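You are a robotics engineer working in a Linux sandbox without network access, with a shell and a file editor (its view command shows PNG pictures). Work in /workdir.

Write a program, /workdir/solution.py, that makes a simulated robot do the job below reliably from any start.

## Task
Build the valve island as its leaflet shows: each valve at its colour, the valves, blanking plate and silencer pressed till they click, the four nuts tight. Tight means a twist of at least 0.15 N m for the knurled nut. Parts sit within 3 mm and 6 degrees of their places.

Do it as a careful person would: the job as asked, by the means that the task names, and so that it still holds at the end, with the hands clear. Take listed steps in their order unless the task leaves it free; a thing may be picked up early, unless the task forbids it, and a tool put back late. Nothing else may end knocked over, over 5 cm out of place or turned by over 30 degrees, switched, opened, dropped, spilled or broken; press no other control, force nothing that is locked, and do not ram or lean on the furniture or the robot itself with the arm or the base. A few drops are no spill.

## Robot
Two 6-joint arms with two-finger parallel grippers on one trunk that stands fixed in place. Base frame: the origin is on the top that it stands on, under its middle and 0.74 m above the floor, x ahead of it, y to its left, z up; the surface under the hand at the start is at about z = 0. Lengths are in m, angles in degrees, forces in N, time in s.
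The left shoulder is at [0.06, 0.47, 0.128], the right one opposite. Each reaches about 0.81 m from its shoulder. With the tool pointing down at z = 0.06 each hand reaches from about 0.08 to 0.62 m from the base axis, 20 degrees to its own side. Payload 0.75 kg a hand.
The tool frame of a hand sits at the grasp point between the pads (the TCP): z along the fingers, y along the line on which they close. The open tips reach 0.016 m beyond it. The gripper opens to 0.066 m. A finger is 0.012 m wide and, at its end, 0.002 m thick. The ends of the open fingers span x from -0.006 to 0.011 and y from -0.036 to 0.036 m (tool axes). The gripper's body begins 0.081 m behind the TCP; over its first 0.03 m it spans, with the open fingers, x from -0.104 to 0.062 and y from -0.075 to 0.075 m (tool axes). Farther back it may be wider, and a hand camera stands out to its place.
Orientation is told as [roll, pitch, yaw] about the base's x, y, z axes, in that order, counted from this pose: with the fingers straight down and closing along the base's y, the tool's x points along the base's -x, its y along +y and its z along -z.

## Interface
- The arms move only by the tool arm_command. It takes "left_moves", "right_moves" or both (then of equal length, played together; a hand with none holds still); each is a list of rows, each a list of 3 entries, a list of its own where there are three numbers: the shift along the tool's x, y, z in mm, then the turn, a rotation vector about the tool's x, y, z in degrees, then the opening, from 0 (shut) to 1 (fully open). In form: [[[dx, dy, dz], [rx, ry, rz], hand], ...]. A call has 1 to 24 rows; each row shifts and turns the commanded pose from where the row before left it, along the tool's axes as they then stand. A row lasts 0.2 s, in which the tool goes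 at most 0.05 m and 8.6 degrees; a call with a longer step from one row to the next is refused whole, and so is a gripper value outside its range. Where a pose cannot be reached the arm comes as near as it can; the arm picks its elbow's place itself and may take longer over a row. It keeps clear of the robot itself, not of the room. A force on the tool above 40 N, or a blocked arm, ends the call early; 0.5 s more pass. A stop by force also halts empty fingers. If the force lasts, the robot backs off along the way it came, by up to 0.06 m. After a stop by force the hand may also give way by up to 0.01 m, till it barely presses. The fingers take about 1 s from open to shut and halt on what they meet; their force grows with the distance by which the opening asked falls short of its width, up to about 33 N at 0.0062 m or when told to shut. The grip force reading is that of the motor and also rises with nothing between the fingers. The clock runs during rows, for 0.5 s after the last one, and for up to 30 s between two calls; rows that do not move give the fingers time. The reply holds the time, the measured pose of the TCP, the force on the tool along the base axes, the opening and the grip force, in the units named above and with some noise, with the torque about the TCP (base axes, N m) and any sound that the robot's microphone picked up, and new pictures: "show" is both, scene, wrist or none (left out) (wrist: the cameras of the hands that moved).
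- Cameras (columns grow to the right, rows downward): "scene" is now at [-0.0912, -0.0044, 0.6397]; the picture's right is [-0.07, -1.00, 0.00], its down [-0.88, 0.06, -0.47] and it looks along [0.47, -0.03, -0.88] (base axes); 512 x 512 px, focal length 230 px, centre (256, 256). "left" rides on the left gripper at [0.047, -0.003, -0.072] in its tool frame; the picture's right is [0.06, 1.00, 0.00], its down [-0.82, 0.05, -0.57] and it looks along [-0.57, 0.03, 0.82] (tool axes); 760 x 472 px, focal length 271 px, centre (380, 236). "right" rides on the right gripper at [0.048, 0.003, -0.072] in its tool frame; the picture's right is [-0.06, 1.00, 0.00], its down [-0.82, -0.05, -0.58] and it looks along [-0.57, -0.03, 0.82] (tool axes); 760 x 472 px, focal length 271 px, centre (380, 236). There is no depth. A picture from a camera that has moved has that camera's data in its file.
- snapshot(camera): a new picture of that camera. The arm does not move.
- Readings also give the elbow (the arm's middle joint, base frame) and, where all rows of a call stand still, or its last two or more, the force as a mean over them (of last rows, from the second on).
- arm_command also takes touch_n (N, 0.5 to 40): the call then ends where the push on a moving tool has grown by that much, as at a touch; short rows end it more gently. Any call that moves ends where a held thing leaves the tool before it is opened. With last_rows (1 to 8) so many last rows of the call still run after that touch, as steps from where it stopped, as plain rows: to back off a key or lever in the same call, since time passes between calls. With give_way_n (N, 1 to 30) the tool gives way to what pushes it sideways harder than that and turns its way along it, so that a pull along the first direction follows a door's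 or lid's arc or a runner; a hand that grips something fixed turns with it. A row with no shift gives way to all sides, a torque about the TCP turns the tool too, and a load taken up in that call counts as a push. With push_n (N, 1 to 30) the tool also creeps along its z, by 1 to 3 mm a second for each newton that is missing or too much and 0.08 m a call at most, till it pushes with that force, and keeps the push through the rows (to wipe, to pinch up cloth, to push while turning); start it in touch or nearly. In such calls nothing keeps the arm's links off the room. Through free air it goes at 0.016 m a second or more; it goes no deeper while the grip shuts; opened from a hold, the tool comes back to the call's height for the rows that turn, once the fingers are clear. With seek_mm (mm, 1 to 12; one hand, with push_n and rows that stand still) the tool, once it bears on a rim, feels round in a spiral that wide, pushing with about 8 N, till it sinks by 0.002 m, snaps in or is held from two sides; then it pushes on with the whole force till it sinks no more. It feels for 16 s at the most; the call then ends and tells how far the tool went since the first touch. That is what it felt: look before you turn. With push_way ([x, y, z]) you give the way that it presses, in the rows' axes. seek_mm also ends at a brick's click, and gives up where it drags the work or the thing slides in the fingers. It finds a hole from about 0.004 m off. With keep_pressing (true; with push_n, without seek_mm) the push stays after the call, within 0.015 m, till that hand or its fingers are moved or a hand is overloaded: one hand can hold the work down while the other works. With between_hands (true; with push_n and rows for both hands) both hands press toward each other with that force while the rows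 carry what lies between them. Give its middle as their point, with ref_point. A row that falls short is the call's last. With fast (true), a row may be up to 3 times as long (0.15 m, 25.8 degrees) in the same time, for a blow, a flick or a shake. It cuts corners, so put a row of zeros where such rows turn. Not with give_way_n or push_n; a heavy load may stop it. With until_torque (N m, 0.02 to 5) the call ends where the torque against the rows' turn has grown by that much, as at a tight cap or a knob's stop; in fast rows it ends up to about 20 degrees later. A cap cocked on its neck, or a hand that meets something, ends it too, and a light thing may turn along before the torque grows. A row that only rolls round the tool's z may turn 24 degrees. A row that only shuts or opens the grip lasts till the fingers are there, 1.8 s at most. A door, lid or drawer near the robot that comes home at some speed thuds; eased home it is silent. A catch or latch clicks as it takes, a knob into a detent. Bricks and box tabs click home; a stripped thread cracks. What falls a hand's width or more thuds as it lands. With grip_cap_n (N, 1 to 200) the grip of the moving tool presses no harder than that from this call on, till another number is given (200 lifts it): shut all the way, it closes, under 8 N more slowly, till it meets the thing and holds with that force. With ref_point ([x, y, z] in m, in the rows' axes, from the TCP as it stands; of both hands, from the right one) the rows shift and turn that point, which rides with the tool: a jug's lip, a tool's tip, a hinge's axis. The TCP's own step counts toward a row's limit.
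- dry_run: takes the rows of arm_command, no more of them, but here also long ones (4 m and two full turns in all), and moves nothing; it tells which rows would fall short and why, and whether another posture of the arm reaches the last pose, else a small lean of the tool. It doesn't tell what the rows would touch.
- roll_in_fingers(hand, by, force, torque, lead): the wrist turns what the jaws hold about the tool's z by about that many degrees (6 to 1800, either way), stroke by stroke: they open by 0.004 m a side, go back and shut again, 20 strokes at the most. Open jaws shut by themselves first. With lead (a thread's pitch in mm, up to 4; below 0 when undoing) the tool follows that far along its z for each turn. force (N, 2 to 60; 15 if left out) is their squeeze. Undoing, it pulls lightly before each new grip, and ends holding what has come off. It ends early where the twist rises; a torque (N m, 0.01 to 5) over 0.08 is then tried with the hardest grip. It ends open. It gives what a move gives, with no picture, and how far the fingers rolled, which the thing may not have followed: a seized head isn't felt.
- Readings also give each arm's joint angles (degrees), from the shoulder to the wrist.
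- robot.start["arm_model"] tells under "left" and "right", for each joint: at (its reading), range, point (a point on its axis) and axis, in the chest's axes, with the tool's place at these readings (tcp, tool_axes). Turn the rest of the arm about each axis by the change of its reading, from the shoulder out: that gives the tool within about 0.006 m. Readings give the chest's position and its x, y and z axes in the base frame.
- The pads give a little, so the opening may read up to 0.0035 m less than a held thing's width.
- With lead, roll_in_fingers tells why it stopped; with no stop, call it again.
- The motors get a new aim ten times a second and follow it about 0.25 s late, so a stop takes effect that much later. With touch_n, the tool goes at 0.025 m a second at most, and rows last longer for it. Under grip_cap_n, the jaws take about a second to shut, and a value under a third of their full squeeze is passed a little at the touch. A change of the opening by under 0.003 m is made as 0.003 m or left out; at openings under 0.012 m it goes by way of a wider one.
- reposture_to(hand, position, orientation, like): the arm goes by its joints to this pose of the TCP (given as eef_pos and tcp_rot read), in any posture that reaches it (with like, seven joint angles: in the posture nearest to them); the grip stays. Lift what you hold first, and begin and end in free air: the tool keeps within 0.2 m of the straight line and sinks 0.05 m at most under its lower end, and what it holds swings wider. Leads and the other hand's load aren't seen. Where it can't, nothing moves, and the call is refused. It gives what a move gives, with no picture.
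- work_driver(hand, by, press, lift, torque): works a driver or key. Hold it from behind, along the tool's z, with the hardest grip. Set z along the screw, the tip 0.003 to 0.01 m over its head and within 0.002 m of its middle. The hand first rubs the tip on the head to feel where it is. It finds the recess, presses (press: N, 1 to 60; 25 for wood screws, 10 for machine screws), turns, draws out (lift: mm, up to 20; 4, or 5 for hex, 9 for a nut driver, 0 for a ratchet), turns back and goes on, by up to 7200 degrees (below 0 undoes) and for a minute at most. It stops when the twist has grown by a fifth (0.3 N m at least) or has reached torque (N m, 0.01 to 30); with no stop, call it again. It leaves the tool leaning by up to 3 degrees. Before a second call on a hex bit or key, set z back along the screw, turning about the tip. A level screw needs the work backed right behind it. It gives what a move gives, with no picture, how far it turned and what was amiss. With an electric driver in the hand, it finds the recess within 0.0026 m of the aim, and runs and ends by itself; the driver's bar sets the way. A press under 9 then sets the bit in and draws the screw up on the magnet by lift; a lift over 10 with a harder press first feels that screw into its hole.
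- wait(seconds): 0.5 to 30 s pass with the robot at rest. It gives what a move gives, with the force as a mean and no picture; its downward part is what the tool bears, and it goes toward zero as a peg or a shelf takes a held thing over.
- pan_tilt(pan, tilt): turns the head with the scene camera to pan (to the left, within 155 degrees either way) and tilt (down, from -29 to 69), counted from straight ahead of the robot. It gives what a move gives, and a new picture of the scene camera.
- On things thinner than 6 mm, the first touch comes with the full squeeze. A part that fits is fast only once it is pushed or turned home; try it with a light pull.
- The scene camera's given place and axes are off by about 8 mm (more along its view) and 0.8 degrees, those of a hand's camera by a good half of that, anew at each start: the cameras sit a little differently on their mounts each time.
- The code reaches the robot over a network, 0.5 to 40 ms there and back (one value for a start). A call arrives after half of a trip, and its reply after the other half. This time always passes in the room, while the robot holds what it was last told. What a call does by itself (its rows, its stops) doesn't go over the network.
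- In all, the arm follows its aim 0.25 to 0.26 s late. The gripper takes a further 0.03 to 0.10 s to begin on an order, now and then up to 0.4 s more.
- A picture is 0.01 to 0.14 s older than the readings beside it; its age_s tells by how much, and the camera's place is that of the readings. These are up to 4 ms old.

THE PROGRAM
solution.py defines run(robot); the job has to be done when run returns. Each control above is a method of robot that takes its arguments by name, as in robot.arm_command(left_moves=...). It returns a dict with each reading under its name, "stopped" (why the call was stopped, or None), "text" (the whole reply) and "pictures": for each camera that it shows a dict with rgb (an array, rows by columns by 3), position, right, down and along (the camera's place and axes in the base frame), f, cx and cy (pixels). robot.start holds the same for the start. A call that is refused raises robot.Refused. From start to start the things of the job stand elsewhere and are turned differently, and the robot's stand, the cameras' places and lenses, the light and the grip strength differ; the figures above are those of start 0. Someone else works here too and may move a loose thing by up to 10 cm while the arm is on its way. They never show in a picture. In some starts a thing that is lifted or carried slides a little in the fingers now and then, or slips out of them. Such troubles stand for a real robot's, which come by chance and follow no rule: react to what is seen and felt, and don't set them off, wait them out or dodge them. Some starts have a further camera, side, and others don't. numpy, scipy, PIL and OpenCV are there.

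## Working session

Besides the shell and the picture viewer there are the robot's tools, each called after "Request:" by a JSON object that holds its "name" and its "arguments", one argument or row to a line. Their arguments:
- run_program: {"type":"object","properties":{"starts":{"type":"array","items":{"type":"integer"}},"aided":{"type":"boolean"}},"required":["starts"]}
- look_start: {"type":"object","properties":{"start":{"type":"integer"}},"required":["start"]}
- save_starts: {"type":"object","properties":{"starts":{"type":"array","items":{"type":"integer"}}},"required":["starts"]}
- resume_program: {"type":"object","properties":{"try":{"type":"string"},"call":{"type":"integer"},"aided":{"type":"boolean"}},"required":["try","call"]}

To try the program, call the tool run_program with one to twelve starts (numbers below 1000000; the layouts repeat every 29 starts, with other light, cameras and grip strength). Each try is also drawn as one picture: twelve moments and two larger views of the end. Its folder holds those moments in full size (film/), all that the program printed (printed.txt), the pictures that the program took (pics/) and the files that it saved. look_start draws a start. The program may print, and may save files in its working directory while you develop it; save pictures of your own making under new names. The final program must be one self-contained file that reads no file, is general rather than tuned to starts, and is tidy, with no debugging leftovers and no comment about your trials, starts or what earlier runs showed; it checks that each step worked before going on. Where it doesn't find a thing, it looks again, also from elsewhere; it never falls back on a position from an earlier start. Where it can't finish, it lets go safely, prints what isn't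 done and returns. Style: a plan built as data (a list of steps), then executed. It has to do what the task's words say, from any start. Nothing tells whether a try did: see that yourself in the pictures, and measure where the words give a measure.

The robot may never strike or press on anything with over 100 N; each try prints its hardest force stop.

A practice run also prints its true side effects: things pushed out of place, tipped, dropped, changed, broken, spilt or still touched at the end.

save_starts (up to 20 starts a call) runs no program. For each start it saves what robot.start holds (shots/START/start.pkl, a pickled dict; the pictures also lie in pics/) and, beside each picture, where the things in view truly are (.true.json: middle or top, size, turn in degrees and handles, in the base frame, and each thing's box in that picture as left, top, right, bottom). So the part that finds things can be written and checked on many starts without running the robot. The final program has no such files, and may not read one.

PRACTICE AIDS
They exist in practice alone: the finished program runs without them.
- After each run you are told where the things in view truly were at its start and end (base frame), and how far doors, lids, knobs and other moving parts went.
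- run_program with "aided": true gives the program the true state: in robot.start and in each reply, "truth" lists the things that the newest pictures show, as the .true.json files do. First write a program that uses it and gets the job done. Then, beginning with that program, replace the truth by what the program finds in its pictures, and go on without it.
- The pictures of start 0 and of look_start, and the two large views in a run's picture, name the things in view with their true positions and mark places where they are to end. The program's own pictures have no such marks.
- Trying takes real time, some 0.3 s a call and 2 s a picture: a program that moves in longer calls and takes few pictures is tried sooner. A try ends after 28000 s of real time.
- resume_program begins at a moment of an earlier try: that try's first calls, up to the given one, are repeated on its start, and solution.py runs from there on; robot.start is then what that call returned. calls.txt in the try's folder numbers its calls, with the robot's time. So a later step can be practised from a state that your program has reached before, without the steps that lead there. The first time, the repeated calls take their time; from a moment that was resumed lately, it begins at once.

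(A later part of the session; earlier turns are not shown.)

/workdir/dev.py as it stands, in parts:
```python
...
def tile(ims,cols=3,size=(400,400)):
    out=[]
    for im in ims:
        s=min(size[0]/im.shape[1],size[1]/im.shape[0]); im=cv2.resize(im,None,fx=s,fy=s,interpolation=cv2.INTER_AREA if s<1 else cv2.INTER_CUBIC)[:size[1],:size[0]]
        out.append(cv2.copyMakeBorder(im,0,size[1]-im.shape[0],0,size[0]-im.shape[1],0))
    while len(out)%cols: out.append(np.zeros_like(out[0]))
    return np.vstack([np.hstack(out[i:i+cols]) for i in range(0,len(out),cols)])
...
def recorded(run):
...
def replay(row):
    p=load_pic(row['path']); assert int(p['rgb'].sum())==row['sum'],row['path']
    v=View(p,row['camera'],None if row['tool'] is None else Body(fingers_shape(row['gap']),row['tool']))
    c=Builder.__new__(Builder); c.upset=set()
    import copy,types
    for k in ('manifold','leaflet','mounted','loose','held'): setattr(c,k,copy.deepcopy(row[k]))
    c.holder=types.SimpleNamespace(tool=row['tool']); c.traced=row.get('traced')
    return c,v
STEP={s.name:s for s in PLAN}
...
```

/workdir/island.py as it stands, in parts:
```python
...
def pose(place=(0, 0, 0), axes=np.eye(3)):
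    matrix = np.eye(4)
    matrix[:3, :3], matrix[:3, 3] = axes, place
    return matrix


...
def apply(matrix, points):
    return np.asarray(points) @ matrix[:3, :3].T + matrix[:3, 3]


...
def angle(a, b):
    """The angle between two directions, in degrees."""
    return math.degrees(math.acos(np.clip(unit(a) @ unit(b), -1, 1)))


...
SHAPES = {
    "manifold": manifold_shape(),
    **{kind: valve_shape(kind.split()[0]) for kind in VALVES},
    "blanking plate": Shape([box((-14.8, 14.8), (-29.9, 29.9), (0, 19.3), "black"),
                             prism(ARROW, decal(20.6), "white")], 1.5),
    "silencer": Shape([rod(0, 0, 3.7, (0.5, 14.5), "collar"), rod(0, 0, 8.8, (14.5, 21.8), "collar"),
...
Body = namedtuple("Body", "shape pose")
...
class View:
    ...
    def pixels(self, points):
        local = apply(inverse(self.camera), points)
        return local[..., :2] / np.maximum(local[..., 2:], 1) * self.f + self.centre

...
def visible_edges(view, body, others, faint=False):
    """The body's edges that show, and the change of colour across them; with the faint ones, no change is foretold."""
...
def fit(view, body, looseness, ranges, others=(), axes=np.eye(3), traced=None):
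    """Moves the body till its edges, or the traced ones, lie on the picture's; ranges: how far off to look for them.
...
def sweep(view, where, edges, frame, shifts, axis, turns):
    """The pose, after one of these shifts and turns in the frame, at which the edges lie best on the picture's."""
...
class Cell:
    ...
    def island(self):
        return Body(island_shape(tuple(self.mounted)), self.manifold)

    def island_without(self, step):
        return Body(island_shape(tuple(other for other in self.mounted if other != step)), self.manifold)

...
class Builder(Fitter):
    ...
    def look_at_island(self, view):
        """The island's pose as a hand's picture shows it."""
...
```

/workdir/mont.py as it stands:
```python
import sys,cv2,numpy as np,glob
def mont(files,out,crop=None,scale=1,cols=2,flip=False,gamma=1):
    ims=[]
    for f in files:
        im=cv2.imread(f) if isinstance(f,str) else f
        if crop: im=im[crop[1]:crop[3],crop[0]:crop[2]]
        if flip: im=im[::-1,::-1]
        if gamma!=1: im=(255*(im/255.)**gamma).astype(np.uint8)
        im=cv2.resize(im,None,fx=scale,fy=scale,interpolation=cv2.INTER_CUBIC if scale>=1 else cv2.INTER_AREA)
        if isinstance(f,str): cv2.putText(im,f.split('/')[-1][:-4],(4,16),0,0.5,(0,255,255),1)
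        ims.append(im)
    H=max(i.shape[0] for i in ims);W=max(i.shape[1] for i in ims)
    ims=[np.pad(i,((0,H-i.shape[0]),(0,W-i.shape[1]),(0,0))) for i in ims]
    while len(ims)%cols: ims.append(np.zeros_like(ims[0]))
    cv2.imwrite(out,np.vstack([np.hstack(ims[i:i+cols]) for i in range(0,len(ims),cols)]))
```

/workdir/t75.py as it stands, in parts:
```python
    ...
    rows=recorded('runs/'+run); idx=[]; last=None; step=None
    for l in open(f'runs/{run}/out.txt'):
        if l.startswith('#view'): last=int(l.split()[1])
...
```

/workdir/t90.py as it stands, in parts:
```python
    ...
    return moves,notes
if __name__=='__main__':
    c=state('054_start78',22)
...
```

Request:
{"name": "run_program", "arguments": {
  "starts": [79,81,85,86,87,88,89,90]
}}

```text
start 79: the program ran to its end; ended at 1668 s after 1118 calls; force stops 0; side effects: none; picture: runs/056_start79/film.png
truly, at the start (base frame, m): valve manifold middle [0.384, -0.055, 0.025], turned -73.0 degrees; solenoid coil middle [0.269, -0.374, 0.014], turned -129.0 degrees; solenoid coil middle [0.232, -0.191, 0.014], turned 6.0 degrees; solenoid coil middle [0.278, -0.271, 0.014], turned -102.0 degrees; solenoid coil middle [0.212, -0.483, 0.014], turned -26.0 degrees; red valve middle [0.238, 0.223, 0.036], turned -86.0 degrees; knurled nut middle [0.385, 0.195, 0.007], turned -13.0 degrees; green valve middle [0.201, 0.001, 0.015], turned -100.0 degrees; knurled nut middle [0.276, 0.295, 0.007], turned -84.0 degrees; yellow valve middle [0.273, 0.423, 0.015], turned -50.0 degrees; knurled nut middle [0.327, 0.236, 0.007], turned 40.0 degrees; blue valve middle [0.143, 0.3, 0.015], turned -144.0 degrees; knurled nut middle [0.31, 0.346, 0.007], turned -120.0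 degrees; silencer middle [0.343, -0.452, 0.009], turned 117.0 degrees; blanking plate middle [0.363, -0.28, 0.01], turned 127.0 degrees; valve island leaflet middle [0.621, -0.111, 0.133], turned -92.0 degrees
truly, at the end (base frame, m): valve manifold middle [0.383, -0.054, 0.025], turned -73.0 degrees; solenoid coil middle [0.388, 0.008, 0.08], turned -73.0 degrees; solenoid coil middle [0.402, -0.038, 0.08], turned -74.0 degrees; solenoid coil middle [0.373, 0.054, 0.08], turned -73.0 degrees; solenoid coil middle [0.416, -0.084, 0.08], turned -73.0 degrees; red valve middle [0.355, 0.048, 0.07], turned -73.0 degrees; knurled nut middle [0.41, -0.086, 0.101], turned -72.0 degrees; green valve middle [0.369, 0.002, 0.07], turned -72.0 degrees; knurled nut middle [0.382, 0.006, 0.101], turned -66.0 degrees; yellow valve middle [0.383, -0.044, 0.07], turned -74.0 degrees; knurled nut middle [0.396, -0.04, 0.101], turned -59.0 degrees; blue valve middle [0.397, -0.09, 0.07], turned -73.0 degrees; knurled nut middle [0.368, 0.052, 0.101], turned 160.0 degrees; silencer middle [0.434, -0.181, 0.063], turned -177.0 degrees; blanking plate middle [0.411, -0.136, 0.044], turned -73.0 degrees; silencer holder middle [0.38, -0.355, 0.009], turned -90.0 degrees
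red nut: the fingers don't hold the nut as they should

start 81: the program ran to its end; ended at 1888 s after 1264 calls; force stops 1, the hardest at 41 N; side effects: none; picture: runs/056_start81/film.png
truly, at the start (base frame, m): valve manifold middle [0.204, -0.091, 0.025], turned -103.0 degrees; solenoid coil middle [0.393, -0.16, 0.014], turned 45.0 degrees; solenoid coil middle [0.29, -0.352, 0.014], turned -27.0 degrees; solenoid coil middle [0.333, -0.277, 0.014], turned 70.0 degrees; solenoid coil middle [0.054, -0.176, 0.014], turned 89.0 degrees; red valve middle [0.295, 0.29, 0.036], turned -83.0 degrees; knurled nut middle [0.344, 0.137, 0.007], turned -50.0 degrees; green valve middle [0.338, 0.044, 0.036], turned -105.0 degrees; knurled nut middle [0.377, 0.194, 0.007], turned 81.0 degrees; yellow valve middle [0.087, 0.231, 0.015], turned 129.0 degrees; knurled nut middle [0.497, 0.267, 0.007], turned 114.0 degrees; blue valve middle [0.197, 0.258, 0.015], turned -166.0 degrees; knurled nut middle [0.296, 0.403, 0.007], turned 147.0 degrees; blanking plate middle [0.462, -0.318, 0.01], turned -22.0 degrees; valve island leaflet middle [0.627, -0.026, 0.133], turned -87.0 degrees; silencer holder middle [0.38, -0.405, 0.009], turned -90.0 degrees
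truly, at the end (base frame, m): valve manifold middle [0.204, -0.091, 0.025], turned -103.0 degrees; solenoid coil middle [0.229, -0.087, 0.08], turned -104.0 degrees; solenoid coil middle [0.218, -0.134, 0.08], turned -104.0 degrees; solenoid coil middle [0.252, 0.006, 0.08], turned -104.0 degrees; solenoid coil middle [0.24, -0.04, 0.08], turned -105.0 degrees; red valve middle [0.232, 0.011, 0.07], turned -104.0 degrees; knurled nut middle [0.223, -0.086, 0.101], turned -162.0 degrees; green valve middle [0.221, -0.036, 0.07], turned -104.0 degrees; knurled nut middle [0.245, 0.008, 0.101], turned -7.0 degrees; yellow valve middle [0.21, -0.083, 0.07], turned -103.0 degrees; knurled nut middle [0.234, -0.039, 0.101], turned -30.0 degrees; blue valve middle [0.198, -0.129, 0.07], turned -104.0 degrees; knurled nut middle [0.212, -0.133, 0.101], turned -29.0 degrees; silencer middle [0.184, -0.226, 0.063], turned -9.0 degrees; blanking plate middle [0.187, -0.176, 0.044], turned -103.0 degrees; silencer holder middle [0.38, -0.405, 0.009], turned -90.0 degrees
green valve: the left arm was stopped in row 5 (left hand): the held thing left the tool; the commanded pose is now the measured one
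yellow valve: the left arm was stopped in row 16 (left hand): the held thing left the tool; the commanded pose is now the measured one

start 85: the program ran to its end; ended at 1574 s after 1047 calls; force stops 1, the hardest at 40 N; side effects: none; picture: runs/056_start85/film.png
truly, at the start (base frame, m): valve manifold middle [0.282, -0.085, 0.025], turned 166.0 degrees; solenoid coil middle [0.176, -0.567, 0.014], turned -27.0 degrees; solenoid coil middle [0.435, -0.448, 0.014], turned 1.0 degrees; solenoid coil middle [0.214, -0.209, 0.014], turned -152.0 degrees; solenoid coil middle [0.281, -0.43, 0.014], turned 167.0 degrees; red valve middle [0.209, 0.256, 0.015], turned -144.0 degrees; knurled nut middle [0.308, 0.078, 0.007], turned -4.0 degrees; green valve middle [0.108, 0.062, 0.015], turned -131.0 degrees; knurled nut middle [0.428, 0.093, 0.007], turned 129.0 degrees; yellow valve middle [0.229, 0.382, 0.015], turned -131.0 degrees; knurled nut middle [0.294, 0.125, 0.007], turned 2.0 degrees; blue valve middle [0.375, 0.158, 0.036], turned -100.0 degrees; knurled nut middle [0.449, 0.235, 0.007], turned -60.0 degrees; silencer middle [0.444, -0.313, 0.009], turned -73.0 degrees; blanking plate middle [0.322, -0.226, 0.01], turned -64.0 degrees; valve island leaflet middle [0.615, -0.05, 0.133], turned -83.0 degrees
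truly, at the end (base frame, m): valve manifold middle [0.282, -0.085, 0.025], turned 166.0 degrees; solenoid coil middle [0.239, -0.098, 0.08], turned 166.0 degrees; solenoid coil middle [0.332, -0.121, 0.08], turned 165.0 degrees; solenoid coil middle [0.379, -0.133, 0.08], turned 166.0 degrees; solenoid coil middle [0.286, -0.11, 0.08], turned 166.0 degrees; red valve middle [0.383, -0.113, 0.07], turned 167.0 degrees; knurled nut middle [0.38, -0.126, 0.101], turned 137.0 degrees; green valve middle [0.337, -0.101, 0.07], turned 166.0 degrees; knurled nut middle [0.24, -0.092, 0.101], turned -61.0 degrees; yellow valve middle [0.29, -0.09, 0.07], turned 166.0 degrees; knurled nut middle [0.333, -0.115, 0.101], turned -170.0 degrees; blue valve middle [0.243, -0.078, 0.07], turned 166.0 degrees; knurled nut middle [0.287, -0.103, 0.101], turned 35.0 degrees; silencer middle [0.146, -0.063, 0.063], turned -89.0 degrees; blanking plate middle [0.197, -0.067, 0.044], turned 166.0 degrees; silencer holder middle [0.38, -0.405, 0.009], turned -90.0 degrees

start 86: the program ran to its end; ended at 1668 s after 1107 calls; force stops 2, the hardest at 40 N; side effects: none; picture: runs/056_start86/film.png
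truly, at the start (base frame, m): valve manifold middle [0.317, 0.012, 0.025], turned -2.0 degrees; solenoid coil middle [0.257, -0.124, 0.014], turned 128.0 degrees; solenoid coil middle [0.443, -0.396, 0.014], turned 114.0 degrees; solenoid coil middle [0.271, -0.466, 0.014], turned -175.0 degrees; solenoid coil middle [0.384, -0.304, 0.014], turned -167.0 degrees; red valve middle [0.112, 0.122, 0.015], turned 134.0 degrees; knurled nut middle [0.448, 0.149, 0.007], turned 126.0 degrees; green valve middle [0.22, 0.132, 0.015], turned 32.0 degrees; knurled nut middle [0.479, 0.225, 0.007], turned -175.0 degrees; yellow valve middle [0.167, 0.312, 0.015], turned 56.0 degrees; knurled nut middle [0.398, 0.2, 0.007], turned -79.0 degrees; blue valve middle [0.22, 0.232, 0.036], turned -77.0 degrees; knurled nut middle [0.444, 0.361, 0.007], turned 137.0 degrees; silencer middle [0.455, -0.458, 0.009], turned -24.0 degrees; blanking plate middle [0.325, -0.166, 0.01], turned 156.0 degrees; valve island leaflet middle [0.622, -0.172, 0.133], turned -85.0 degrees
truly, at the end (base frame, m): valve manifold middle [0.317, 0.012, 0.025], turned -2.0 degrees; solenoid coil middle [0.309, 0.036, 0.08], turned -2.0 degrees; solenoid coil middle [0.357, 0.033, 0.08], turned -3.0 degrees; solenoid coil middle [0.261, 0.037, 0.08], turned -2.0 degrees; solenoid coil middle [0.213, 0.038, 0.08], turned -2.0 degrees; red valve middle [0.212, 0.018, 0.07], turned -2.0 degrees; knurled nut middle [0.212, 0.032, 0.101], turned 129.0 degrees; green valve middle [0.26, 0.017, 0.07], turned -2.0 degrees; knurled nut middle [0.308, 0.029, 0.101], turned 155.0 degrees; yellow valve middle [0.308, 0.015, 0.07], turned -2.0 degrees; knurled nut middle [0.356, 0.028, 0.101], turned -59.0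 degrees; blue valve middle [0.356, 0.014, 0.07], turned -2.0 degrees; knurled nut middle [0.26, 0.031, 0.101], turned 127.0 degrees; silencer middle [0.454, 0.019, 0.063], turned -78.0 degrees; blanking plate middle [0.404, 0.012, 0.044], turned -2.0 degrees; silencer holder middle [0.38, -0.405, 0.009], turned -90.0 degrees
red valve: the left arm didn't get where it was sent
red valve: the left arm didn't get where it was sent

start 87: the program ran to its end; ended at 2348 s after 1795 calls; force stops 1, the hardest at 40 N; side effects: none; picture: runs/056_start87/film.png
truly, at the start (base frame, m): valve manifold middle [0.229, -0.027, 0.025], turned -172.0 degrees; solenoid coil middle [0.213, -0.478, 0.014], turned 73.0 degrees; solenoid coil middle [0.3, -0.512, 0.014], turned -150.0 degrees; solenoid coil middle [0.256, -0.204, 0.014], turned 29.0 degrees; solenoid coil middle [0.2, -0.353, 0.014], turned -40.0 degrees; red valve middle [0.131, 0.273, 0.015], turned 29.0 degrees; knurled nut middle [0.392, 0.125, 0.007], turned -115.0 degrees; green valve middle [0.24, 0.111, 0.015], turned 142.0 degrees; knurled nut middle [0.573, 0.143, 0.007], turned -13.0 degrees; yellow valve middle [0.24, 0.356, 0.015], turned -88.0 degrees; knurled nut middle [0.388, 0.264, 0.007], turned 11.0 degrees; blue valve middle [0.324, 0.168, 0.036], turned -129.0 degrees; knurled nut middle [0.433, 0.224, 0.007], turned 160.0 degrees; silencer middle [0.448, -0.433, 0.009], turned -82.0 degrees; blanking plate middle [0.32, -0.338, 0.01], turned 14.0 degrees; valve island leaflet middle [0.601, -0.124, 0.133], turned -104.0 degrees
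truly, at the end (base frame, m): valve manifold middle [0.23, -0.027, 0.025], turned -172.0 degrees; solenoid coil middle [0.195, -0.055, 0.08], turned -173.0 degrees; solenoid coil middle [0.29, -0.041, 0.08], turned -172.0 degrees; solenoid coil middle [0.337, -0.033, 0.08], turned -172.0 degrees; solenoid coil middle [0.242, -0.047, 0.08], turned -173.0 degrees; red valve middle [0.335, -0.014, 0.07], turned -172.0 degrees; knurled nut middle [0.336, -0.028, 0.101], turned 74.0 degrees; green valve middle [0.287, -0.021, 0.07], turned -171.0 degrees; knurled nut middle [0.194, -0.049, 0.101], turned -110.0 degrees; yellow valve middle [0.24, -0.028, 0.07], turned -171.0 degrees; knurled nut middle [0.289, -0.035, 0.101], turned -165.0 degrees; blue valve middle [0.192, -0.035, 0.07], turned -171.0 degrees; knurled nut middle [0.242, -0.042, 0.101], turned 0.0 degrees; silencer middle [0.096, -0.058, 0.063], turned -61.0 degrees; blanking plate middle [0.145, -0.042, 0.044], turned -172.0 degrees; silencer holder middle [0.38, -0.405, 0.009], turned -90.0 degrees
yellow nut: the nut turns without getting tight
yellow nut: the nut turns without getting tight
yellow nut: the nut turns without getting tight

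start 88: the program ran to its end; ended at 1701 s after 1087 calls; force stops 0; side effects: none; picture: runs/056_start88/film.png
truly, at the start (base frame, m): valve manifold middle [0.185, -0.215, 0.025], turned 113.0 degrees; solenoid coil middle [0.356, -0.165, 0.014], turned -81.0 degrees; solenoid coil middle [0.468, -0.172, 0.014], turned -6.0 degrees; solenoid coil middle [0.377, -0.32, 0.014], turned -164.0 degrees; solenoid coil middle [0.242, -0.457, 0.014], turned -10.0 degrees; red valve middle [0.318, 0.309, 0.036], turned -109.0 degrees; knurled nut middle [0.172, 0.134, 0.007], turned -73.0 degrees; green valve middle [0.341, 0.068, 0.015], turned -167.0 degrees; knurled nut middle [0.43, 0.117, 0.007], turned 94.0 degrees; yellow valve middle [0.189, 0.341, 0.015], turned 57.0 degrees; knurled nut middle [0.32, 0.147, 0.007], turned -75.0 degrees; blue valve middle [0.061, 0.145, 0.015], turned -21.0 degrees; knurled nut middle [0.447, 0.411, 0.007], turned 77.0 degrees; silencer middle [0.443, -0.411, 0.009], turned -79.0 degrees; blanking plate middle [0.432, -0.254, 0.01], turned -78.0 degrees; valve island leaflet middle [0.627, -0.054, 0.133], turned -92.0 degrees
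truly, at the end (base frame, m): valve manifold middle [0.185, -0.215, 0.025], turned 113.0 degrees; solenoid coil middle [0.206, -0.321, 0.08], turned 114.0 degrees; solenoid coil middle [0.168, -0.232, 0.08], turned 112.0 degrees; solenoid coil middle [0.187, -0.277, 0.08], turned 113.0 degrees; solenoid coil middle [0.149, -0.188, 0.08], turned 112.0 degrees; red valve middle [0.225, -0.313, 0.07], turned 114.0 degrees; knurled nut middle [0.212, -0.319, 0.101], turned 65.0 degrees; green valve middle [0.206, -0.269, 0.07], turned 113.0 degrees; knurled nut middle [0.174, -0.231, 0.101], turned -140.0 degrees; yellow valve middle [0.186, -0.225, 0.07], turned 113.0 degrees; knurled nut middle [0.193, -0.275, 0.101], turned -11.0 degrees; blue valve middle [0.167, -0.181, 0.07], turned 114.0 degrees; knurled nut middle [0.154, -0.187, 0.101], turned -152.0 degrees; silencer middle [0.121, -0.094, 0.063], turned -156.0 degrees; blanking plate middle [0.148, -0.137, 0.044], turned 114.0 degrees; silencer holder middle [0.38, -0.405, 0.009], turned -90.0 degrees

start 89: the program ran to its end; ended at 1705 s after 1078 calls; force stops 1, the hardest at 41 N; side effects: none; picture: runs/056_start89/film.png
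truly, at the start (base frame, m): valve manifold middle [0.284, -0.087, 0.025], turned 63.0 degrees; solenoid coil middle [0.094, -0.213, 0.014], turned -74.0 degrees; solenoid coil middle [0.248, -0.452, 0.014], turned -136.0 degrees; solenoid coil middle [0.204, -0.319, 0.014], turned 88.0 degrees; solenoid coil middle [0.273, -0.304, 0.014], turned -27.0 degrees; red valve middle [0.177, 0.233, 0.036], turned -85.0 degrees; knurled nut middle [0.48, 0.084, 0.007], turned 142.0 degrees; green valve middle [0.243, 0.116, 0.036], turned -110.0 degrees; knurled nut middle [0.413, 0.119, 0.007], turned -1.0 degrees; yellow valve middle [0.233, 0.374, 0.015], turned 118.0 degrees; knurled nut middle [0.449, 0.209, 0.007], turned -164.0 degrees; blue valve middle [0.325, 0.15, 0.036], turned -98.0 degrees; knurled nut middle [0.417, 0.285, 0.007], turned 36.0 degrees; silencer middle [0.485, -0.399, 0.009], turned -31.0 degrees; blanking plate middle [0.352, -0.298, 0.01], turned -69.0 degrees; valve island leaflet middle [0.635, -0.136, 0.133], turned -88.0 degrees
truly, at the end (base frame, m): valve manifold middle [0.284, -0.087, 0.025], turned 64.0 degrees; solenoid coil middle [0.237, -0.128, 0.08], turned 63.0 degrees; solenoid coil middle [0.281, -0.042, 0.08], turned 63.0 degrees; solenoid coil middle [0.216, -0.171, 0.08], turned 63.0 degrees; solenoid coil middle [0.259, -0.085, 0.08], turned 62.0 degrees; red valve middle [0.234, -0.18, 0.07], turned 64.0 degrees; knurled nut middle [0.243, -0.131, 0.101], turned -165.0 degrees; green valve middle [0.255, -0.137, 0.07], turned 63.0 degrees; knurled nut middle [0.221, -0.174, 0.101], turned 68.0 degrees; yellow valve middle [0.277, -0.094, 0.07], turned 63.0 degrees; knurled nut middle [0.264, -0.088, 0.101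], turned -99.0 degrees; blue valve middle [0.298, -0.051, 0.07], turned 64.0 degrees; knurled nut middle [0.285, -0.045, 0.101], turned -21.0 degrees; silencer middle [0.335, 0.04, 0.063], turned 174.0 degrees; blanking plate middle [0.319, -0.008, 0.044], turned 64.0 degrees; silencer holder middle [0.38, -0.405, 0.009], turned -90.0 degrees

start 90: the program ran to its end; ended at 1571 s after 1057 calls; force stops 0; side effects: none; picture: runs/056_start90/film.png
truly, at the start (base frame, m): valve manifold middle [0.238, -0.103, 0.025], turned -169.0 degrees; solenoid coil middle [0.306, -0.471, 0.014], turned 19.0 degrees; solenoid coil middle [0.385, -0.499, 0.014], turned 50.0 degrees; solenoid coil middle [0.191, -0.34, 0.014], turned -165.0 degrees; solenoid coil middle [0.447, -0.267, 0.014], turned -80.0 degrees; red valve middle [0.31, 0.271, 0.015], turned -123.0 degrees; knurled nut middle [0.418, 0.041, 0.007], turned 151.0 degrees; green valve middle [0.271, 0.08, 0.015], turned -32.0 degrees; knurled nut middle [0.266, 0.161, 0.007], turned 119.0 degrees; yellow valve middle [0.185, 0.362, 0.015], turned 13.0 degrees; knurled nut middle [0.478, 0.146, 0.007], turned 3.0 degrees; blue valve middle [0.188, 0.183, 0.015], turned 13.0 degrees; knurled nut middle [0.439, 0.206, 0.007], turned -71.0 degrees; silencer middle [0.287, -0.262, 0.009], turned -54.0 degrees; blanking plate middle [0.319, -0.336, 0.01], turned -93.0 degrees; valve island leaflet middle [0.6, -0.148, 0.133], turned -86.0 degrees
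truly, at the end (base frame, m): valve manifold middle [0.237, -0.103, 0.025], turned -169.0 degrees; solenoid coil middle [0.345, -0.106, 0.08], turned -169.0 degrees; solenoid coil middle [0.298, -0.115, 0.08], turned -169.0 degrees; solenoid coil middle [0.251, -0.124, 0.08], turned -169.0 degrees; solenoid coil middle [0.204, -0.133, 0.08], turned -168.0 degrees; red valve middle [0.342, -0.086, 0.07], turned -169.0 degrees; knurled nut middle [0.344, -0.099, 0.101], turned 40.0 degrees; green valve middle [0.294, -0.095, 0.07], turned -170.0 degrees; knurled nut middle [0.297, -0.109, 0.101], turned -42.0 degrees; yellow valve middle [0.247, -0.104, 0.07], turned -169.0 degrees; knurled nut middle [0.25, -0.118, 0.101], turned 146.0 degrees; blue valve middle [0.2, -0.113, 0.07], turned -170.0 degrees; knurled nut middle [0.203, -0.127, 0.101], turned -127.0 degrees; silencer middle [0.105, -0.139, 0.063], turned -74.0 degrees; blanking plate middle [0.153, -0.122, 0.044], turned -169.0 degrees; silencer holder middle [0.38, -0.405, 0.009], turned -90.0 degrees
```

```bash
cd /workdir; for s in 81 85 86 87 89; do echo == $s; grep -B3 -A1 "force" runs/056_start$s/out.txt | grep -v "^#view" | cut -c1-220; done; sh show.sh 056_start87 "STEP yellow nut" 75 | cut -c1-200
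```

```text
== 81
      lowered [ -0.21   0.06 -12.52]
   down blanking plate [ 0.31 -0.01  0.96  0.03  0.08 -0.11]
      pressed 20 [-1.1  0.7 33.4] 0 [ 187.77 -171.8    56.43]
   ! time_s: 597.0 | stopped in row 5 (right hand): the force on the tool passed its limit at 41 N (the readings are from after the stop); the commanded pose is now the measured one ([187.7, -171.6, 56.3], [0.8, 1.3, 3.4
      pressed 30 [-2.1 -3.3 -0.3] 0 [ 187.81 -171.62   56.4 ]
== 85
   slid? 0.44 0.85 [-2.7  -0.66 -5.41 -1.23  8.06 -0.58]
   held 0.85 105 [-2.7  -0.66 -5.41 -1.23  8.06 -0.58]
      sank 5.5 [ 1.19  0.31 -4.05]
   ! time_s: 724.6 | stopped in row 2 (right hand): the force on the tool passed its limit at 40 N (the readings are from after the stop); the commanded pose is now the measured one ([198.3, -348.2, 33.3], [2.3, 1.1, 2.7
      lowered [ 2.31  0.78 -4.48]
== 86
      lowered [  0.96  -0.52 -13.57]
   down blanking plate [0.62 0.09 1.03 0.43 0.26 0.05]
      pressed 20 [ 2.2  2.5 27.5] 0 [401.64  10.78  55.73]
   ! time_s: 650.0 | stopped in row 8 (right hand): the force on the tool passed its limit at 40 N (the readings are from after the stop); the commanded pose is now the measured one ([401.5, 10.9, 55.4], [3.4, 4.0, 2.0],
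      pressed 30 [7.6 9.3 0.7] 0 [401.55  10.9   55.37]
--
      miss [-0.17  0.3   0.99] [ 0.06 -0.36  0.49 -0.17 -0.3  -0.07]
      sank 6.0 [ 0.02 -0.66 -4.71]
      lowered [-0.19 -0.64 -4.84]
   ! time_s: 675.6 | heard: snap | stopped in row 7 (left hand): the force on the tool passed its limit at 40 N (the readings are from after the stop); the commanded pose is now the measured one ([400.3, 16.8, 70.5], [-6
      pressed 25 [  8.2 -11.4   0.7] 1 [399.98  16.79  70.56]
== 87
      lowered [ -0.37   0.02 -13.89]
   down blanking plate [ 0.24 -0.45  0.46 -0.04  0.61 -0.13]
      pressed 20 [-0.3  2.8 27.7] 0 [150.6  -39.2   55.56]
   ! time_s: 522.9 | stopped in row 6 (right hand): the force on the tool passed its limit at 40 N (the readings are from after the stop); the commanded pose is now the measured one ([150.7, -39.1, 55.9], [-0.5, -3.3, -0
      pressed 30 [-0.4  0.3 -1.5] 0 [150.59 -39.22  55.93]
== 89
      lowered [ -0.18   0.04 -11.  ]
   down blanking plate [-0.18  0.01  3.53  0.21 -0.05  0.75]
      pressed 20 [ 0.9  1.7 26.4] 0 [321.14 -11.83  58.18]
   ! time_s: 548.8 | stopped in row 7 (right hand): the force on the tool passed its limit at 41 N (the readings are from after the stop); the commanded pose is now the measured one ([320.8, -12.0, 58.6], [-10.0, -12.5, 
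      pressed 30 [ 3.7  4.8 -0.7] 0 [320.75 -11.99  58.72]
#132 STEP yellow nut
move nut [442 223 7] left 0.0 23 lean 0 None
#134 near 0.88 [-0.3 0.1 0.1 -0.1 0 0]
#135 gripped 0.84 78 [-1.1 -0.1 0.2 -0.3 0 0]
#136 held 0.98 90 [0 0.1 0.1 0.1 0 0] island 0.65 292 [-0.1 0.2 0.3 0 0 -0.2] rel [0.8 0.2 34.2 0.2 0 -0.3]
#137 held 1.0 92 [0 0.1 0.1 0.1 0 0] island 0.55 222 [0.1 0.1 0 0 0 -0.3] rel [-0.2 0.7 18 0 0.2 -0.4]
 entry [-0.3 0.4 15.5 -0.1 0 0]
 down nut [0 0.4 7.8 0.4 -0.3 0.1]
#138 island 0.57 266 [0 0.4 0.1 0 0 0]
#139 nut 0.67 [0.2 0.5] 4.2 [-0.1 1 26.9]
 strokes 0.86/0.02
#140 nut 0.76 [0 -0.4] 4.2 [-1.2 1.1 31.5]
 strokes 1.72/0.02
#141 nut 0.78 [-0.1 -0.9] -0.7 [-1.5 0.9 27.4]
 strokes 2.58/0.05
#142 nut 0.64 [0.4 1] 4.0 [-0.8 0.5 29.9]
 strokes 3.44/0.03
#143 nut 0.63 [-0.2 0.1] 4.2 [-0.9 0.8 27.7]
 strokes 0.97/0.03
#144 nut 1.0 [0.1 -0.1] 0.2 [-0.2 1.6 27.1]
 strokes 1.82/0.03
#145 nut 0.98 [0.1 0.1] -0.1 [0 1.1 29.9]
 strokes 2.68/0.08
#146 nut 0.93 [-0.3 -0.1] 0.4 [-0.3 1 30.4]
 ! 1366.6 | stopped in row 3 (left hand): the torque grew by the amount asked ([247.3, -45.7, 116.1], [6.1, -14.4, 5.6], 21.5)
 strokes 2.74/0.02 2.78/0.35 2.8/0.08 2.84/0.11 2.87/0.11
#147 nut 0.83 [0.4 0] 0.0 [-2.5 -8.2 25.4]
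 ! 1386.4 | stopped in row 2 (left hand): the torque grew by the amount asked ([247.2, -48.2, 118.6], [-0.5, 1.5, -0.5], 19.1)
 strokes 2.88/-0.02
#148 nut 0.91 [-0.1 0] 0.8 [-5.5 -1 27.4]
 ! 1397.5 | stopped in row 2 (left hand): the torque grew by the amount asked ([247.2, -49.4, 118.0], [1.1, -3.8, -0.3], 18.1)
 ! 1398.7 | stopped (left hand): the held thing left the tool ([243.5, -55.9, 120.6], [0.2, 0.4, -1.9], 0.0)
 strokes 2.88/0.0
#149 nut 0.98 [0.2 0.2] 0.8 [-13.1 -4.6 32.5]
 ! 1410.7 | stopped in row 2 (left hand): the torque grew by the amount asked ([245.8, -50.2, 119.3], [0.4, -4.3, 1.7], 13.7)
 strokes 2.89/-0.04
#150 nut 0.88 [-0.1 0.1] 0.4 [-10.4 -8.5 26.7]
 ! 1422.5 | stopped in row 2 (left hand): the torque grew by the amount asked ([245.8, -50.3, 121.4], [-2.7, -1.7, -2.2], 6.1)
 strokes 2.9/-0.0
#151 nut 0.94 [-0.2 -0.2] 0.6 [-10.9 -7.3 31.6]
 ! 1437.8 | stopped in row 2 (left hand): the torque grew by the amount asked ([247.4, -47.2, 118.3], [-5.1, 9.3, 0.0], 20.6)
 ! 1438.8 | stopped (left hand): the held thing left the tool ([239.7, -53.6, 120.8], [-5.1, 15.2, -5.1], 0.0)
 strokes 2.91/0.03
#152 nut 0.96 [0 -0.2] 0.7 [-12.2 -7.8 33.7]
 ! 1450.8 | stopped in row 2 (left hand): the torque grew by the amount asked ([245.8, -50.4, 119.9], [0.1, -7.3, 1.7], 10.0)
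 strokes 2.92/-0.01
#153 nut 0.91 [-0.1 0] 0.8 [-10.9 -4.4 30.9]
 ! 1463.6 | stopped in row 2 (left hand): the torque grew by the amount asked ([246.5, -49.0, 119.3], [1.9, -8.0, -0.9], 15.8)
 ! 1464.7 | stopped (left hand): the held thing left the tool ([241.5, -54.7, 120.8], [-1.0, 2.1, -0.8], 0.0)
 strokes 2.94/0.04
TROUBLE yellow nut the nut turns without getting tight
#154 manifold 0.82 0.91 [233 -31]
#155 island 0.59 275 [-0.2 0.6 0.2 0 0 0]
#156 nut 0.89 [0.1 1.1] 0.2 [0.5 -1.6 27.5]
 ! 1512.8 | stopped in row 2 (left hand): the torque grew by the amount asked ([246.2, -48.3, 121.2], [0.2, -7.1, 1.3], 15.4)
 strokes 2.95/0.0
#157 nut 0.92 [0.2 0.7] 0.8 [-12.3 -7.2 31.8]
 ! 1524.3 | stopped in row 2 (left hand): the torque grew by the amount asked ([246.0, -48.9, 119.5], [0.0, -1.3, -1.6], 14.5)
 strokes 2.96/0.01
 ! 1526.2 | stopped (left hand): the held thing left the tool ([240.8, -53.8, 123.0], [-1.1, -0.2, -0.4], 0.0)
#158 nut 0.89 [0 0.1] 0.7 [-10.9 -4.2 30.6]
 ! 1534.3 | stopped in row 2 (left hand): the torque grew by the amount asked ([245.3, -49.9, 121.1], [-2.0, -1.1, -0.4], 6.1)
 strokes 2.97/0.06
 ! 1536.2 | stopped (left hand): the held thing left the tool ([243.1, -55.1, 121.0], [0.0, -2.2, -1.4], 0.0)
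#159 nut 0.94 [0.1 -0.1] 0.6 [-14.7 -3.8 31.8]
 ! 1545.9 | stopped in row 2 (left hand): the torque grew by the amount asked ([246.6, -48.5, 120.4], [-1.5, 3.0, -2.8], 15.9)
 strokes 2.98/-0.0
 ! 1547.7 | stopped (left hand): the held thing left the tool ([242.5, -55.0, 122.0], [-6.5, 14.6, -5.6], 0.0)
#160 nut 0.88 [0.1 -0.2] 0.6 [-13.9 -5.3 30.6]
 ! 1557.8 | stopped in row 2 (left hand): the torque grew by the amount asked ([248.4, -45.4, 119.3], [4.0, -9.1, 3.5], 21.3)
 strokes 3.0/0.0 3.03/0.09 3.07/0.27
 ! 1562.5 | stopped in row 3 (left hand): the held thing left the tool ([237.2, -50.9, 119.8], [-1.2, 2.2, -0.9], 0.0)
 strokes 3.09/0.02
#161 nut 0.91 [-0.1 -0.2] 1.0 [-8.8 -10.8 32.9]
 ! 1573.1 | stopped in row 2 (left hand): the torque grew by the amount asked ([246.4, -48.6, 121.3], [-1.7, 2.3, -4.3], 15.9)
```

```bash
cd /workdir && cat > t91.py <<'E'
from dev import *
rows=recorded('runs/'+sys.argv[1]); ims=[]; step=STEP[sys.argv[2]]
for i in map(int,sys.argv[3:]):
    c,v=replay(rows[i]); p=v.pixels(apply(c.manifold,np.add(step.seat,[0,0,10]))).astype(int)
    im=(255*(v.rgb[max(p[1]-70,0):p[1]+70,p[0]-70:p[0]+70,::-1]/255.)**.75).astype(np.uint8); im=cv2.resize(im,None,fx=3,fy=3,interpolation=cv2.INTER_CUBIC)
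    cv2.putText(im,str(i),(5,30),0,1,(0,255,255),2); ims.append(im)
cv2.imwrite('v/a.png',tile(ims,4,(380,380)))
E
python t91.py 056_start87 "yellow nut" 138 139 140 141 142 143 144 145 146 147 148 150; sh show.sh 056_start87 "STEP yellow nut" | tail -n +76 | grep -v "^ !" | cut -c1-160 | head -90
```

```text
 strokes 3.1/0.01
#162 nut 0.91 [0 -0.1] 1.0 [-13 -5.9 34.1]
 strokes 3.12/-0.03 3.15/0.18 3.17/0.13
 strokes 3.21/0.04
#163 nut 0.94 [0 0] 0.8 [-8.6 -10.9 31.3]
 strokes 3.22/0.03
#164 nut 0.91 [-0.5 -0.3] 1.0 [-10.1 -2.3 31.9]
 strokes 3.24/-0.02 3.28/0.09 3.31/0.28
 strokes 3.34/0.03
#165 nut 0.93 [0.3 0.1] 1.4 [-9.6 -11.1 32.6]
 strokes 3.35/-0.03
#166 nut 0.9 [0 0.4] 0.4 [-11.9 -7 26.5]
 strokes 3.36/0.0 3.4/0.26 3.42/0.12 3.46/-0.04
#167 nut 0.89 [-0.3 -0.6] 0.9 [-4.4 -4.3 29.3]
 strokes 3.48/-0.02 3.51/0.29 3.53/0.16 3.55/0.29 3.57/-0.08
#168 nut 0.93 [-0.1 0.3] 1.3 [-4.2 -4.1 30.7]
 strokes 3.59/0.05
#169 nut 0.88 [0.3 -0.2] 1.0 [-9.8 -1.9 28.8]
 strokes 3.61/0.03 3.64/0.2 3.66/0.14 3.68/0.25 3.7/-0.07
#170 nut 0.91 [-0.2 -0.2] 1.5 [-4.4 -4.3 29.7]
 strokes 3.72/-0.02 3.75/0.34 3.77/0.14 3.78/0.23
 strokes 3.8/0.01
TROUBLE yellow nut the nut turns without getting tight
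#171 manifold 0.82 0.91 [233 -30]
#172 island 0.6 275 [-0.4 -0.1 0.2 0 0 0]
#173 nut 0.87 [-0.3 1.2] 1.4 [0.2 -1 27.1]
 strokes 3.82/0.01
#174 nut 0.9 [0.4 0.1] 1.6 [-7.5 -2.6 30.6]
 strokes 3.84/0.01
#175 nut 0.96 [-0.1 0] 1.5 [-7.9 -2.5 30.4]
 strokes 3.85/0.11
#176 nut 0.9 [0 -0.1] 1.8 [-10.1 -1.7 28.2]
 strokes 3.87/-0.03
#177 nut 0.92 [0.1 -0.1] 1.8 [-12.9 -7.5 32.4]
 strokes 3.89/0.0 3.92/0.24 3.94/0.16 3.96/0.26 3.98/-0.08
#178 nut 0.87 [0 -0.2] 1.3 [-4.5 -4.5 29.3]
 strokes 4.0/-0.03
#179 nut 0.91 [-0.1 0.1] 1.7 [-7.3 -2.7 28.2]
 strokes 4.01/0.02 4.05/0.15
#180 nut 0.94 [-0.2 0.1] 1.5 [-8.4 -3 28.2]
 strokes 4.07/-0.02 4.11/0.19 4.12/0.17 4.14/0.3 4.16/0.24 4.18/-0.01
#181 nut 0.86 [0.2 -0.1] 1.3 [-5 -5.5 24.2]
 strokes 4.2/-0.04
#182 nut 0.92 [-0.2 -0.1] 1.4 [-7 -2 25.4]
 strokes 4.22/0.01
#183 nut 0.87 [0 -0.4] 1.6 [-7.1 -2.7 29.7]
 strokes 4.24/-0.02 4.27/0.32 4.29/0.16 4.31/0.29 4.32/0.33 4.34/-0.02
#184 nut 0.89 [0.1 0.1] 1.8 [-4.5 -5 28.9]
 strokes 4.36/0.14
#185 nut 0.85 [-0.1 -0.1] 1.5 [-6.5 -0.9 25]
 strokes 4.38/0.0
#186 nut 0.96 [0 0] 2.6 [-12.8 -7.1 35.1]
 strokes 4.4/-0.02 4.43/0.29 4.45/0.18 4.47/0.29 4.49/-0.09
#187 nut 0.94 [0 0] 2.3 [-5.5 -4.9 29.1]
 strokes 4.51/-0.03 4.54/0.33 4.56/0.14 4.58/0.22 4.59/0.29 4.61/-0.04
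TROUBLE yellow nut the nut turns without getting tight
#188 manifold 0.82 0.93 [233 -30]
#189 island 0.58 271 [-0.6 -0.2 0.3 0 0 0]
#190 nut 0.8 [0 0] -2.8 [-2 0.1 26.8]
 strokes 4.63/-0.05
#191 nut 0.89 [0.3 0.9] 2.5 [-7.8 -3.2 32.4]
 strokes 4.65/0.01
#192 nut 0.89 [-0.5 -0.1] 2.0 [-6.8 -0.3 27.7]
 strokes 4.68/0.01 4.71/0.35 4.73/0.2 4.74/0.21 4.76/0.28 4.78/-0.03
#193 nut 0.81 [0.2 0] 2.4 [-5.3 -5.6 27.4]
 strokes 4.81/0.03 4.84/0.35 4.86/0.08 4.9/-0.05
#194 nut 0.81 [-0.3 -0.9] -2.8 [-6.2 -4.5 26.7]
 strokes 4.93/0.04 4.96/0.32 4.98/0.26 5.0/0.14 5.01/0.27 5.03/0.42
#195 nut 0.8 [1 0.3] 2.7 [3 0.7 26]
#196 island 0.69 348 [-1 -0.2 0.2 0 0 0.1]
 present 0.7 1.62 -1.62
MARK yellow_nut 2140.5
STEP blue nut
#197 identify [583 142 0] nut [582 142 7] [1 7.1] 0.97
move nut [582 142 7] left 2.7 23 lean 15 None
#199 near 0.83 [0.1 -0.1 0.2 -0.1 0 0]
#200 gripped 0.8 77 [0.1 0.1 0.4 0 0 0]
#201 held 0.97 92 [0 -0.2 -0.2 -0.1 0 0] island 0.61 252 [-0.6 -0.3 -0.1 0 0 0.1] rel [-1.2 -2.2 32.5 0 0.1 -0.1]
#202 held 0.95 90 [0 0 0 0 0 0] island 0.58 228 [-0.6 0 -0.2 0 0 0.1] rel [-0.3 0.3 20.7 -0.1 0 -0.2]
 entry [-0.2 0.5 15.7 0 0 -0.2]
 down nut [-0.2 0.6 8 -0.4 0.1 -0.4]
#203 island 0.65 289 [-0.7 0.2 0.1 0 0 -0.1]
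#204 nut 0.76 [-0.1 -1.2] -1.1 [-2.5 1.1 26.2]
 strokes 0.86/0.05
#205 nut 0.74 [-0.2 0.2] -1.5 [-0.8 0 24.8]
 strokes 1.72/0.03
#206 nut 0.78 [0.4 0.8] 3.8 [-0.1 0.2 27.7]
 strokes 2.58/0.02
#207 nut 0.76 [-0.3 -0.9] -1.2 [-1.1 -0.1 23.9]
 strokes 3.44/-0.01
```

View /workdir/v/a.png

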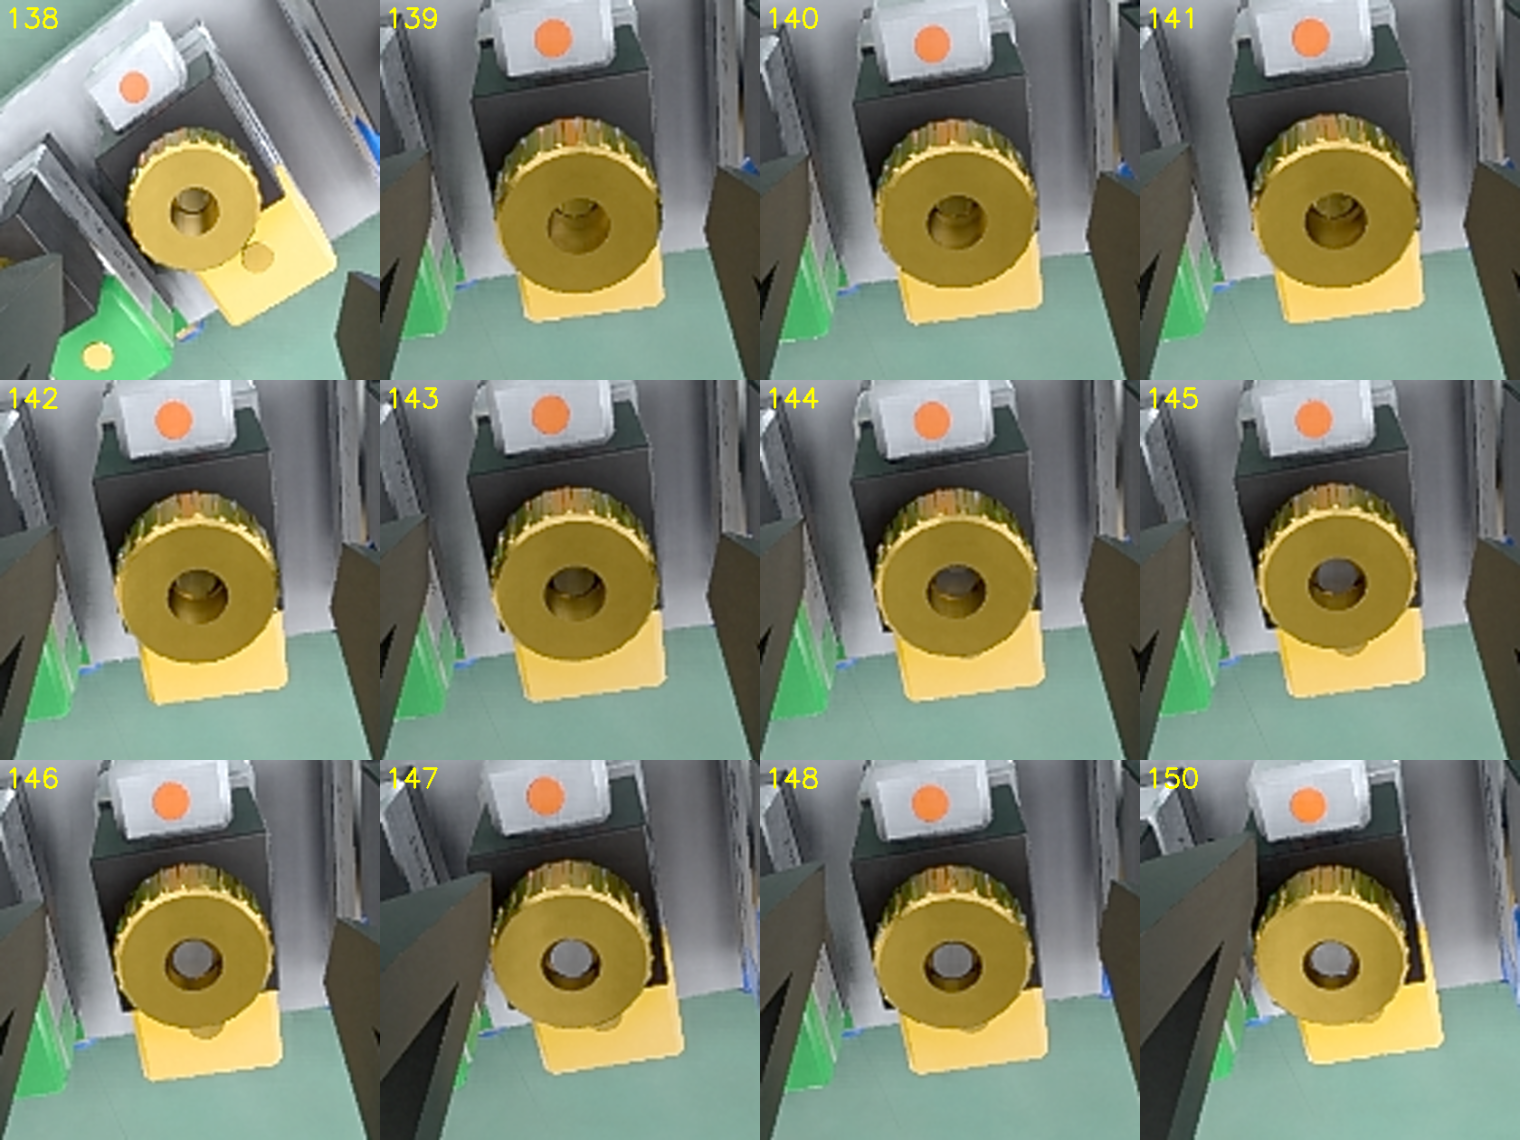

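```bash
cd /workdir && cat > t92.py <<'E'
from dev import *
import re
I.log=lambda *a:0
def looks(run):
    out=[]; v=None; turns=0; name=None
    for l in open(f'runs/{run}/out.txt'):
        if l.startswith('STEP'): name=l[5:].strip(); turns=0; last=0
        if l.startswith('#view'): v=int(l.split()[1])
        if l.startswith('   stroke'):
            t=float(l.split()[1]); turns+=t-last if t>last else .86; last=t
        if l.startswith('   nut '): out.append((name,v,min(turns,6)))
    return out
def height(c,v,step,h):
    c.mounted=c.mounted; island=c.look_at_island(v); seat=island@pose(step.seat); shape=SHAPES['nut']; others=[c.island_without(step)._replace(pose=island)]
    edges=visible_edges(v,Body(shape,pose(Z*h)@seat),others,faint=True)
    rough=sweep(v,seat,edges,seat,[Z*z for z in np.arange(-2,12,.5)],Z,[0])
    nut=fit(v,Body(shape,rough),[.05,.05,3,.1,.1,.1],(3,2),others,traced=edges)
    return (nut.pose-seat)[2,3],nut.quality,angle(v.eye-seat[:3,3],Z)
if __name__=='__main__':
  for run in sys.argv[1:]:
    rows=recorded('runs/'+run); res={}
    for name,i,turns in looks(run):
        if len(res.get(name,[]))>9: continue
        c,v=replay(rows[i]); h=7.5-1.25*turns
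        try: z,q,a=height(c,v,STEP[name],h)
        except Trouble: z=np.nan
        res.setdefault(name,[]).append('%4.1f'%(z-h))
    for k,r in res.items(): print(run[-2:],k[:3],round(a),' '.join(r),flush=True)
E
python t92.py 056_start87 056_start79 056_start81 056_start85 > /tmp/a.txt & python t92.py 056_start86 056_start88 056_start89 056_start90; wait; cat /tmp/a.txt
```

```text
86 red 26 -0.7 -0.8 -0.9 -0.9 -0.9 -0.9 -0.9 -0.1  0.1
86 gre 26 -0.9 -0.5 -0.6 -0.8 -0.8 -0.7 -0.5 -0.5 -0.2
86 yel 26  0.3 -0.1 -0.2 -0.2 -0.2 -0.2 -0.2 -0.1 -0.2
86 blu 26 -0.6 -0.7 -0.6 -0.5 -0.6 -0.6 -0.7 -0.4 -0.0
88 red 28 -0.7 -1.0 -1.0 -1.0 -1.1 -1.0 -1.1 -1.0 -0.5
88 gre 28 -0.4 -0.6 -0.7 -0.5 -0.8 -0.7 -0.7 -0.6 -0.3
88 yel 28 -0.3 -0.4 -0.3 -0.4 -0.4 -0.3 -0.4 -0.2 -0.2
88 blu 28 -0.1 -0.1 -0.2 -0.1 -0.2 -0.1 -0.2  0.2
89 red 28  0.0  0.1  0.1  0.1  0.0  0.1  0.1  0.2 -0.1
89 gre 28  0.1  0.0 -0.2  0.1  0.2 -0.2 -0.1  0.1  0.0
89 yel 28  0.3  0.3  0.1 -0.0  0.2  0.2 -0.1  0.2 -0.2
89 blu 28  0.4  0.4  0.3  0.3  0.3  0.3  0.3  0.2  0.2
90 red 27 -1.1 -1.2 -1.0 -1.0 -1.2 -1.4 -1.3 -0.6
90 gre 27 -1.2 -1.2 -1.2 -1.2 -1.1 -1.3 -1.3 -1.1 -0.9
90 yel 27 -1.4 -1.0 -1.2 -1.1 -1.1 -0.9 -0.8 -0.8 -0.1
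90 blu 27 -0.7 -0.3 -0.4 -0.1 -0.3 -0.5 -0.5 -0.3 -0.8
87 red 25 -0.3 -0.3 -0.0 -0.2 -0.3 -0.1 -0.2  0.1  1.4
87 gre 25  0.1 -0.2 -0.2 -0.4 -0.3 -0.3  0.1  0.2  0.0
87 yel 25  1.4  1.8 -0.0 -0.1  0.4 -0.1 -0.5 -0.1  1.9 -0.1
87 blu 25  1.3  0.1 -0.4  2.0 -0.7 -0.4 -0.2  1.9 -0.1
79 red 27  0.2 -0.1 -0.3 -0.3 -0.4 -0.5 -0.4 -0.0 -0.4
79 gre 27  0.8  1.0  0.8  1.2 -0.5  1.3  1.3  1.5 -0.1
79 yel 27  0.6  0.9  0.8  0.8  0.5  0.6  0.7  0.7  0.6
79 blu 27  0.9  0.7  0.8  0.9  0.9  0.5  0.7  0.9  0.1
81 red 28 -0.4 -0.4 -0.4 -0.4 -0.6 -0.5 -0.3 -0.1 -0.4
81 gre 28 -0.8 -0.5 -1.0 -0.7 -1.2 -1.0 -0.7  0.4  0.1 -0.3
81 yel 28  0.2  0.1  0.1 -0.1  0.2  0.1  0.2  0.4  0.5
81 blu 28  0.2  0.3  0.3  0.3  0.2  0.2  0.2  0.7  0.5
85 red 29 -0.7 -0.8 -0.8 -1.0 -0.9 -1.0 -0.5 -0.0 -0.4
85 gre 29  0.3  0.1  0.4 -0.1 -0.0  0.2  0.2  0.3  0.4
85 yel 29 -0.7  0.2 -0.2 -0.5 -0.2 -0.1 -0.2 -0.1  0.3
85 blu 29  0.5  0.4  0.3  0.5  0.5  0.2  0.2  0.4 -0.2
```

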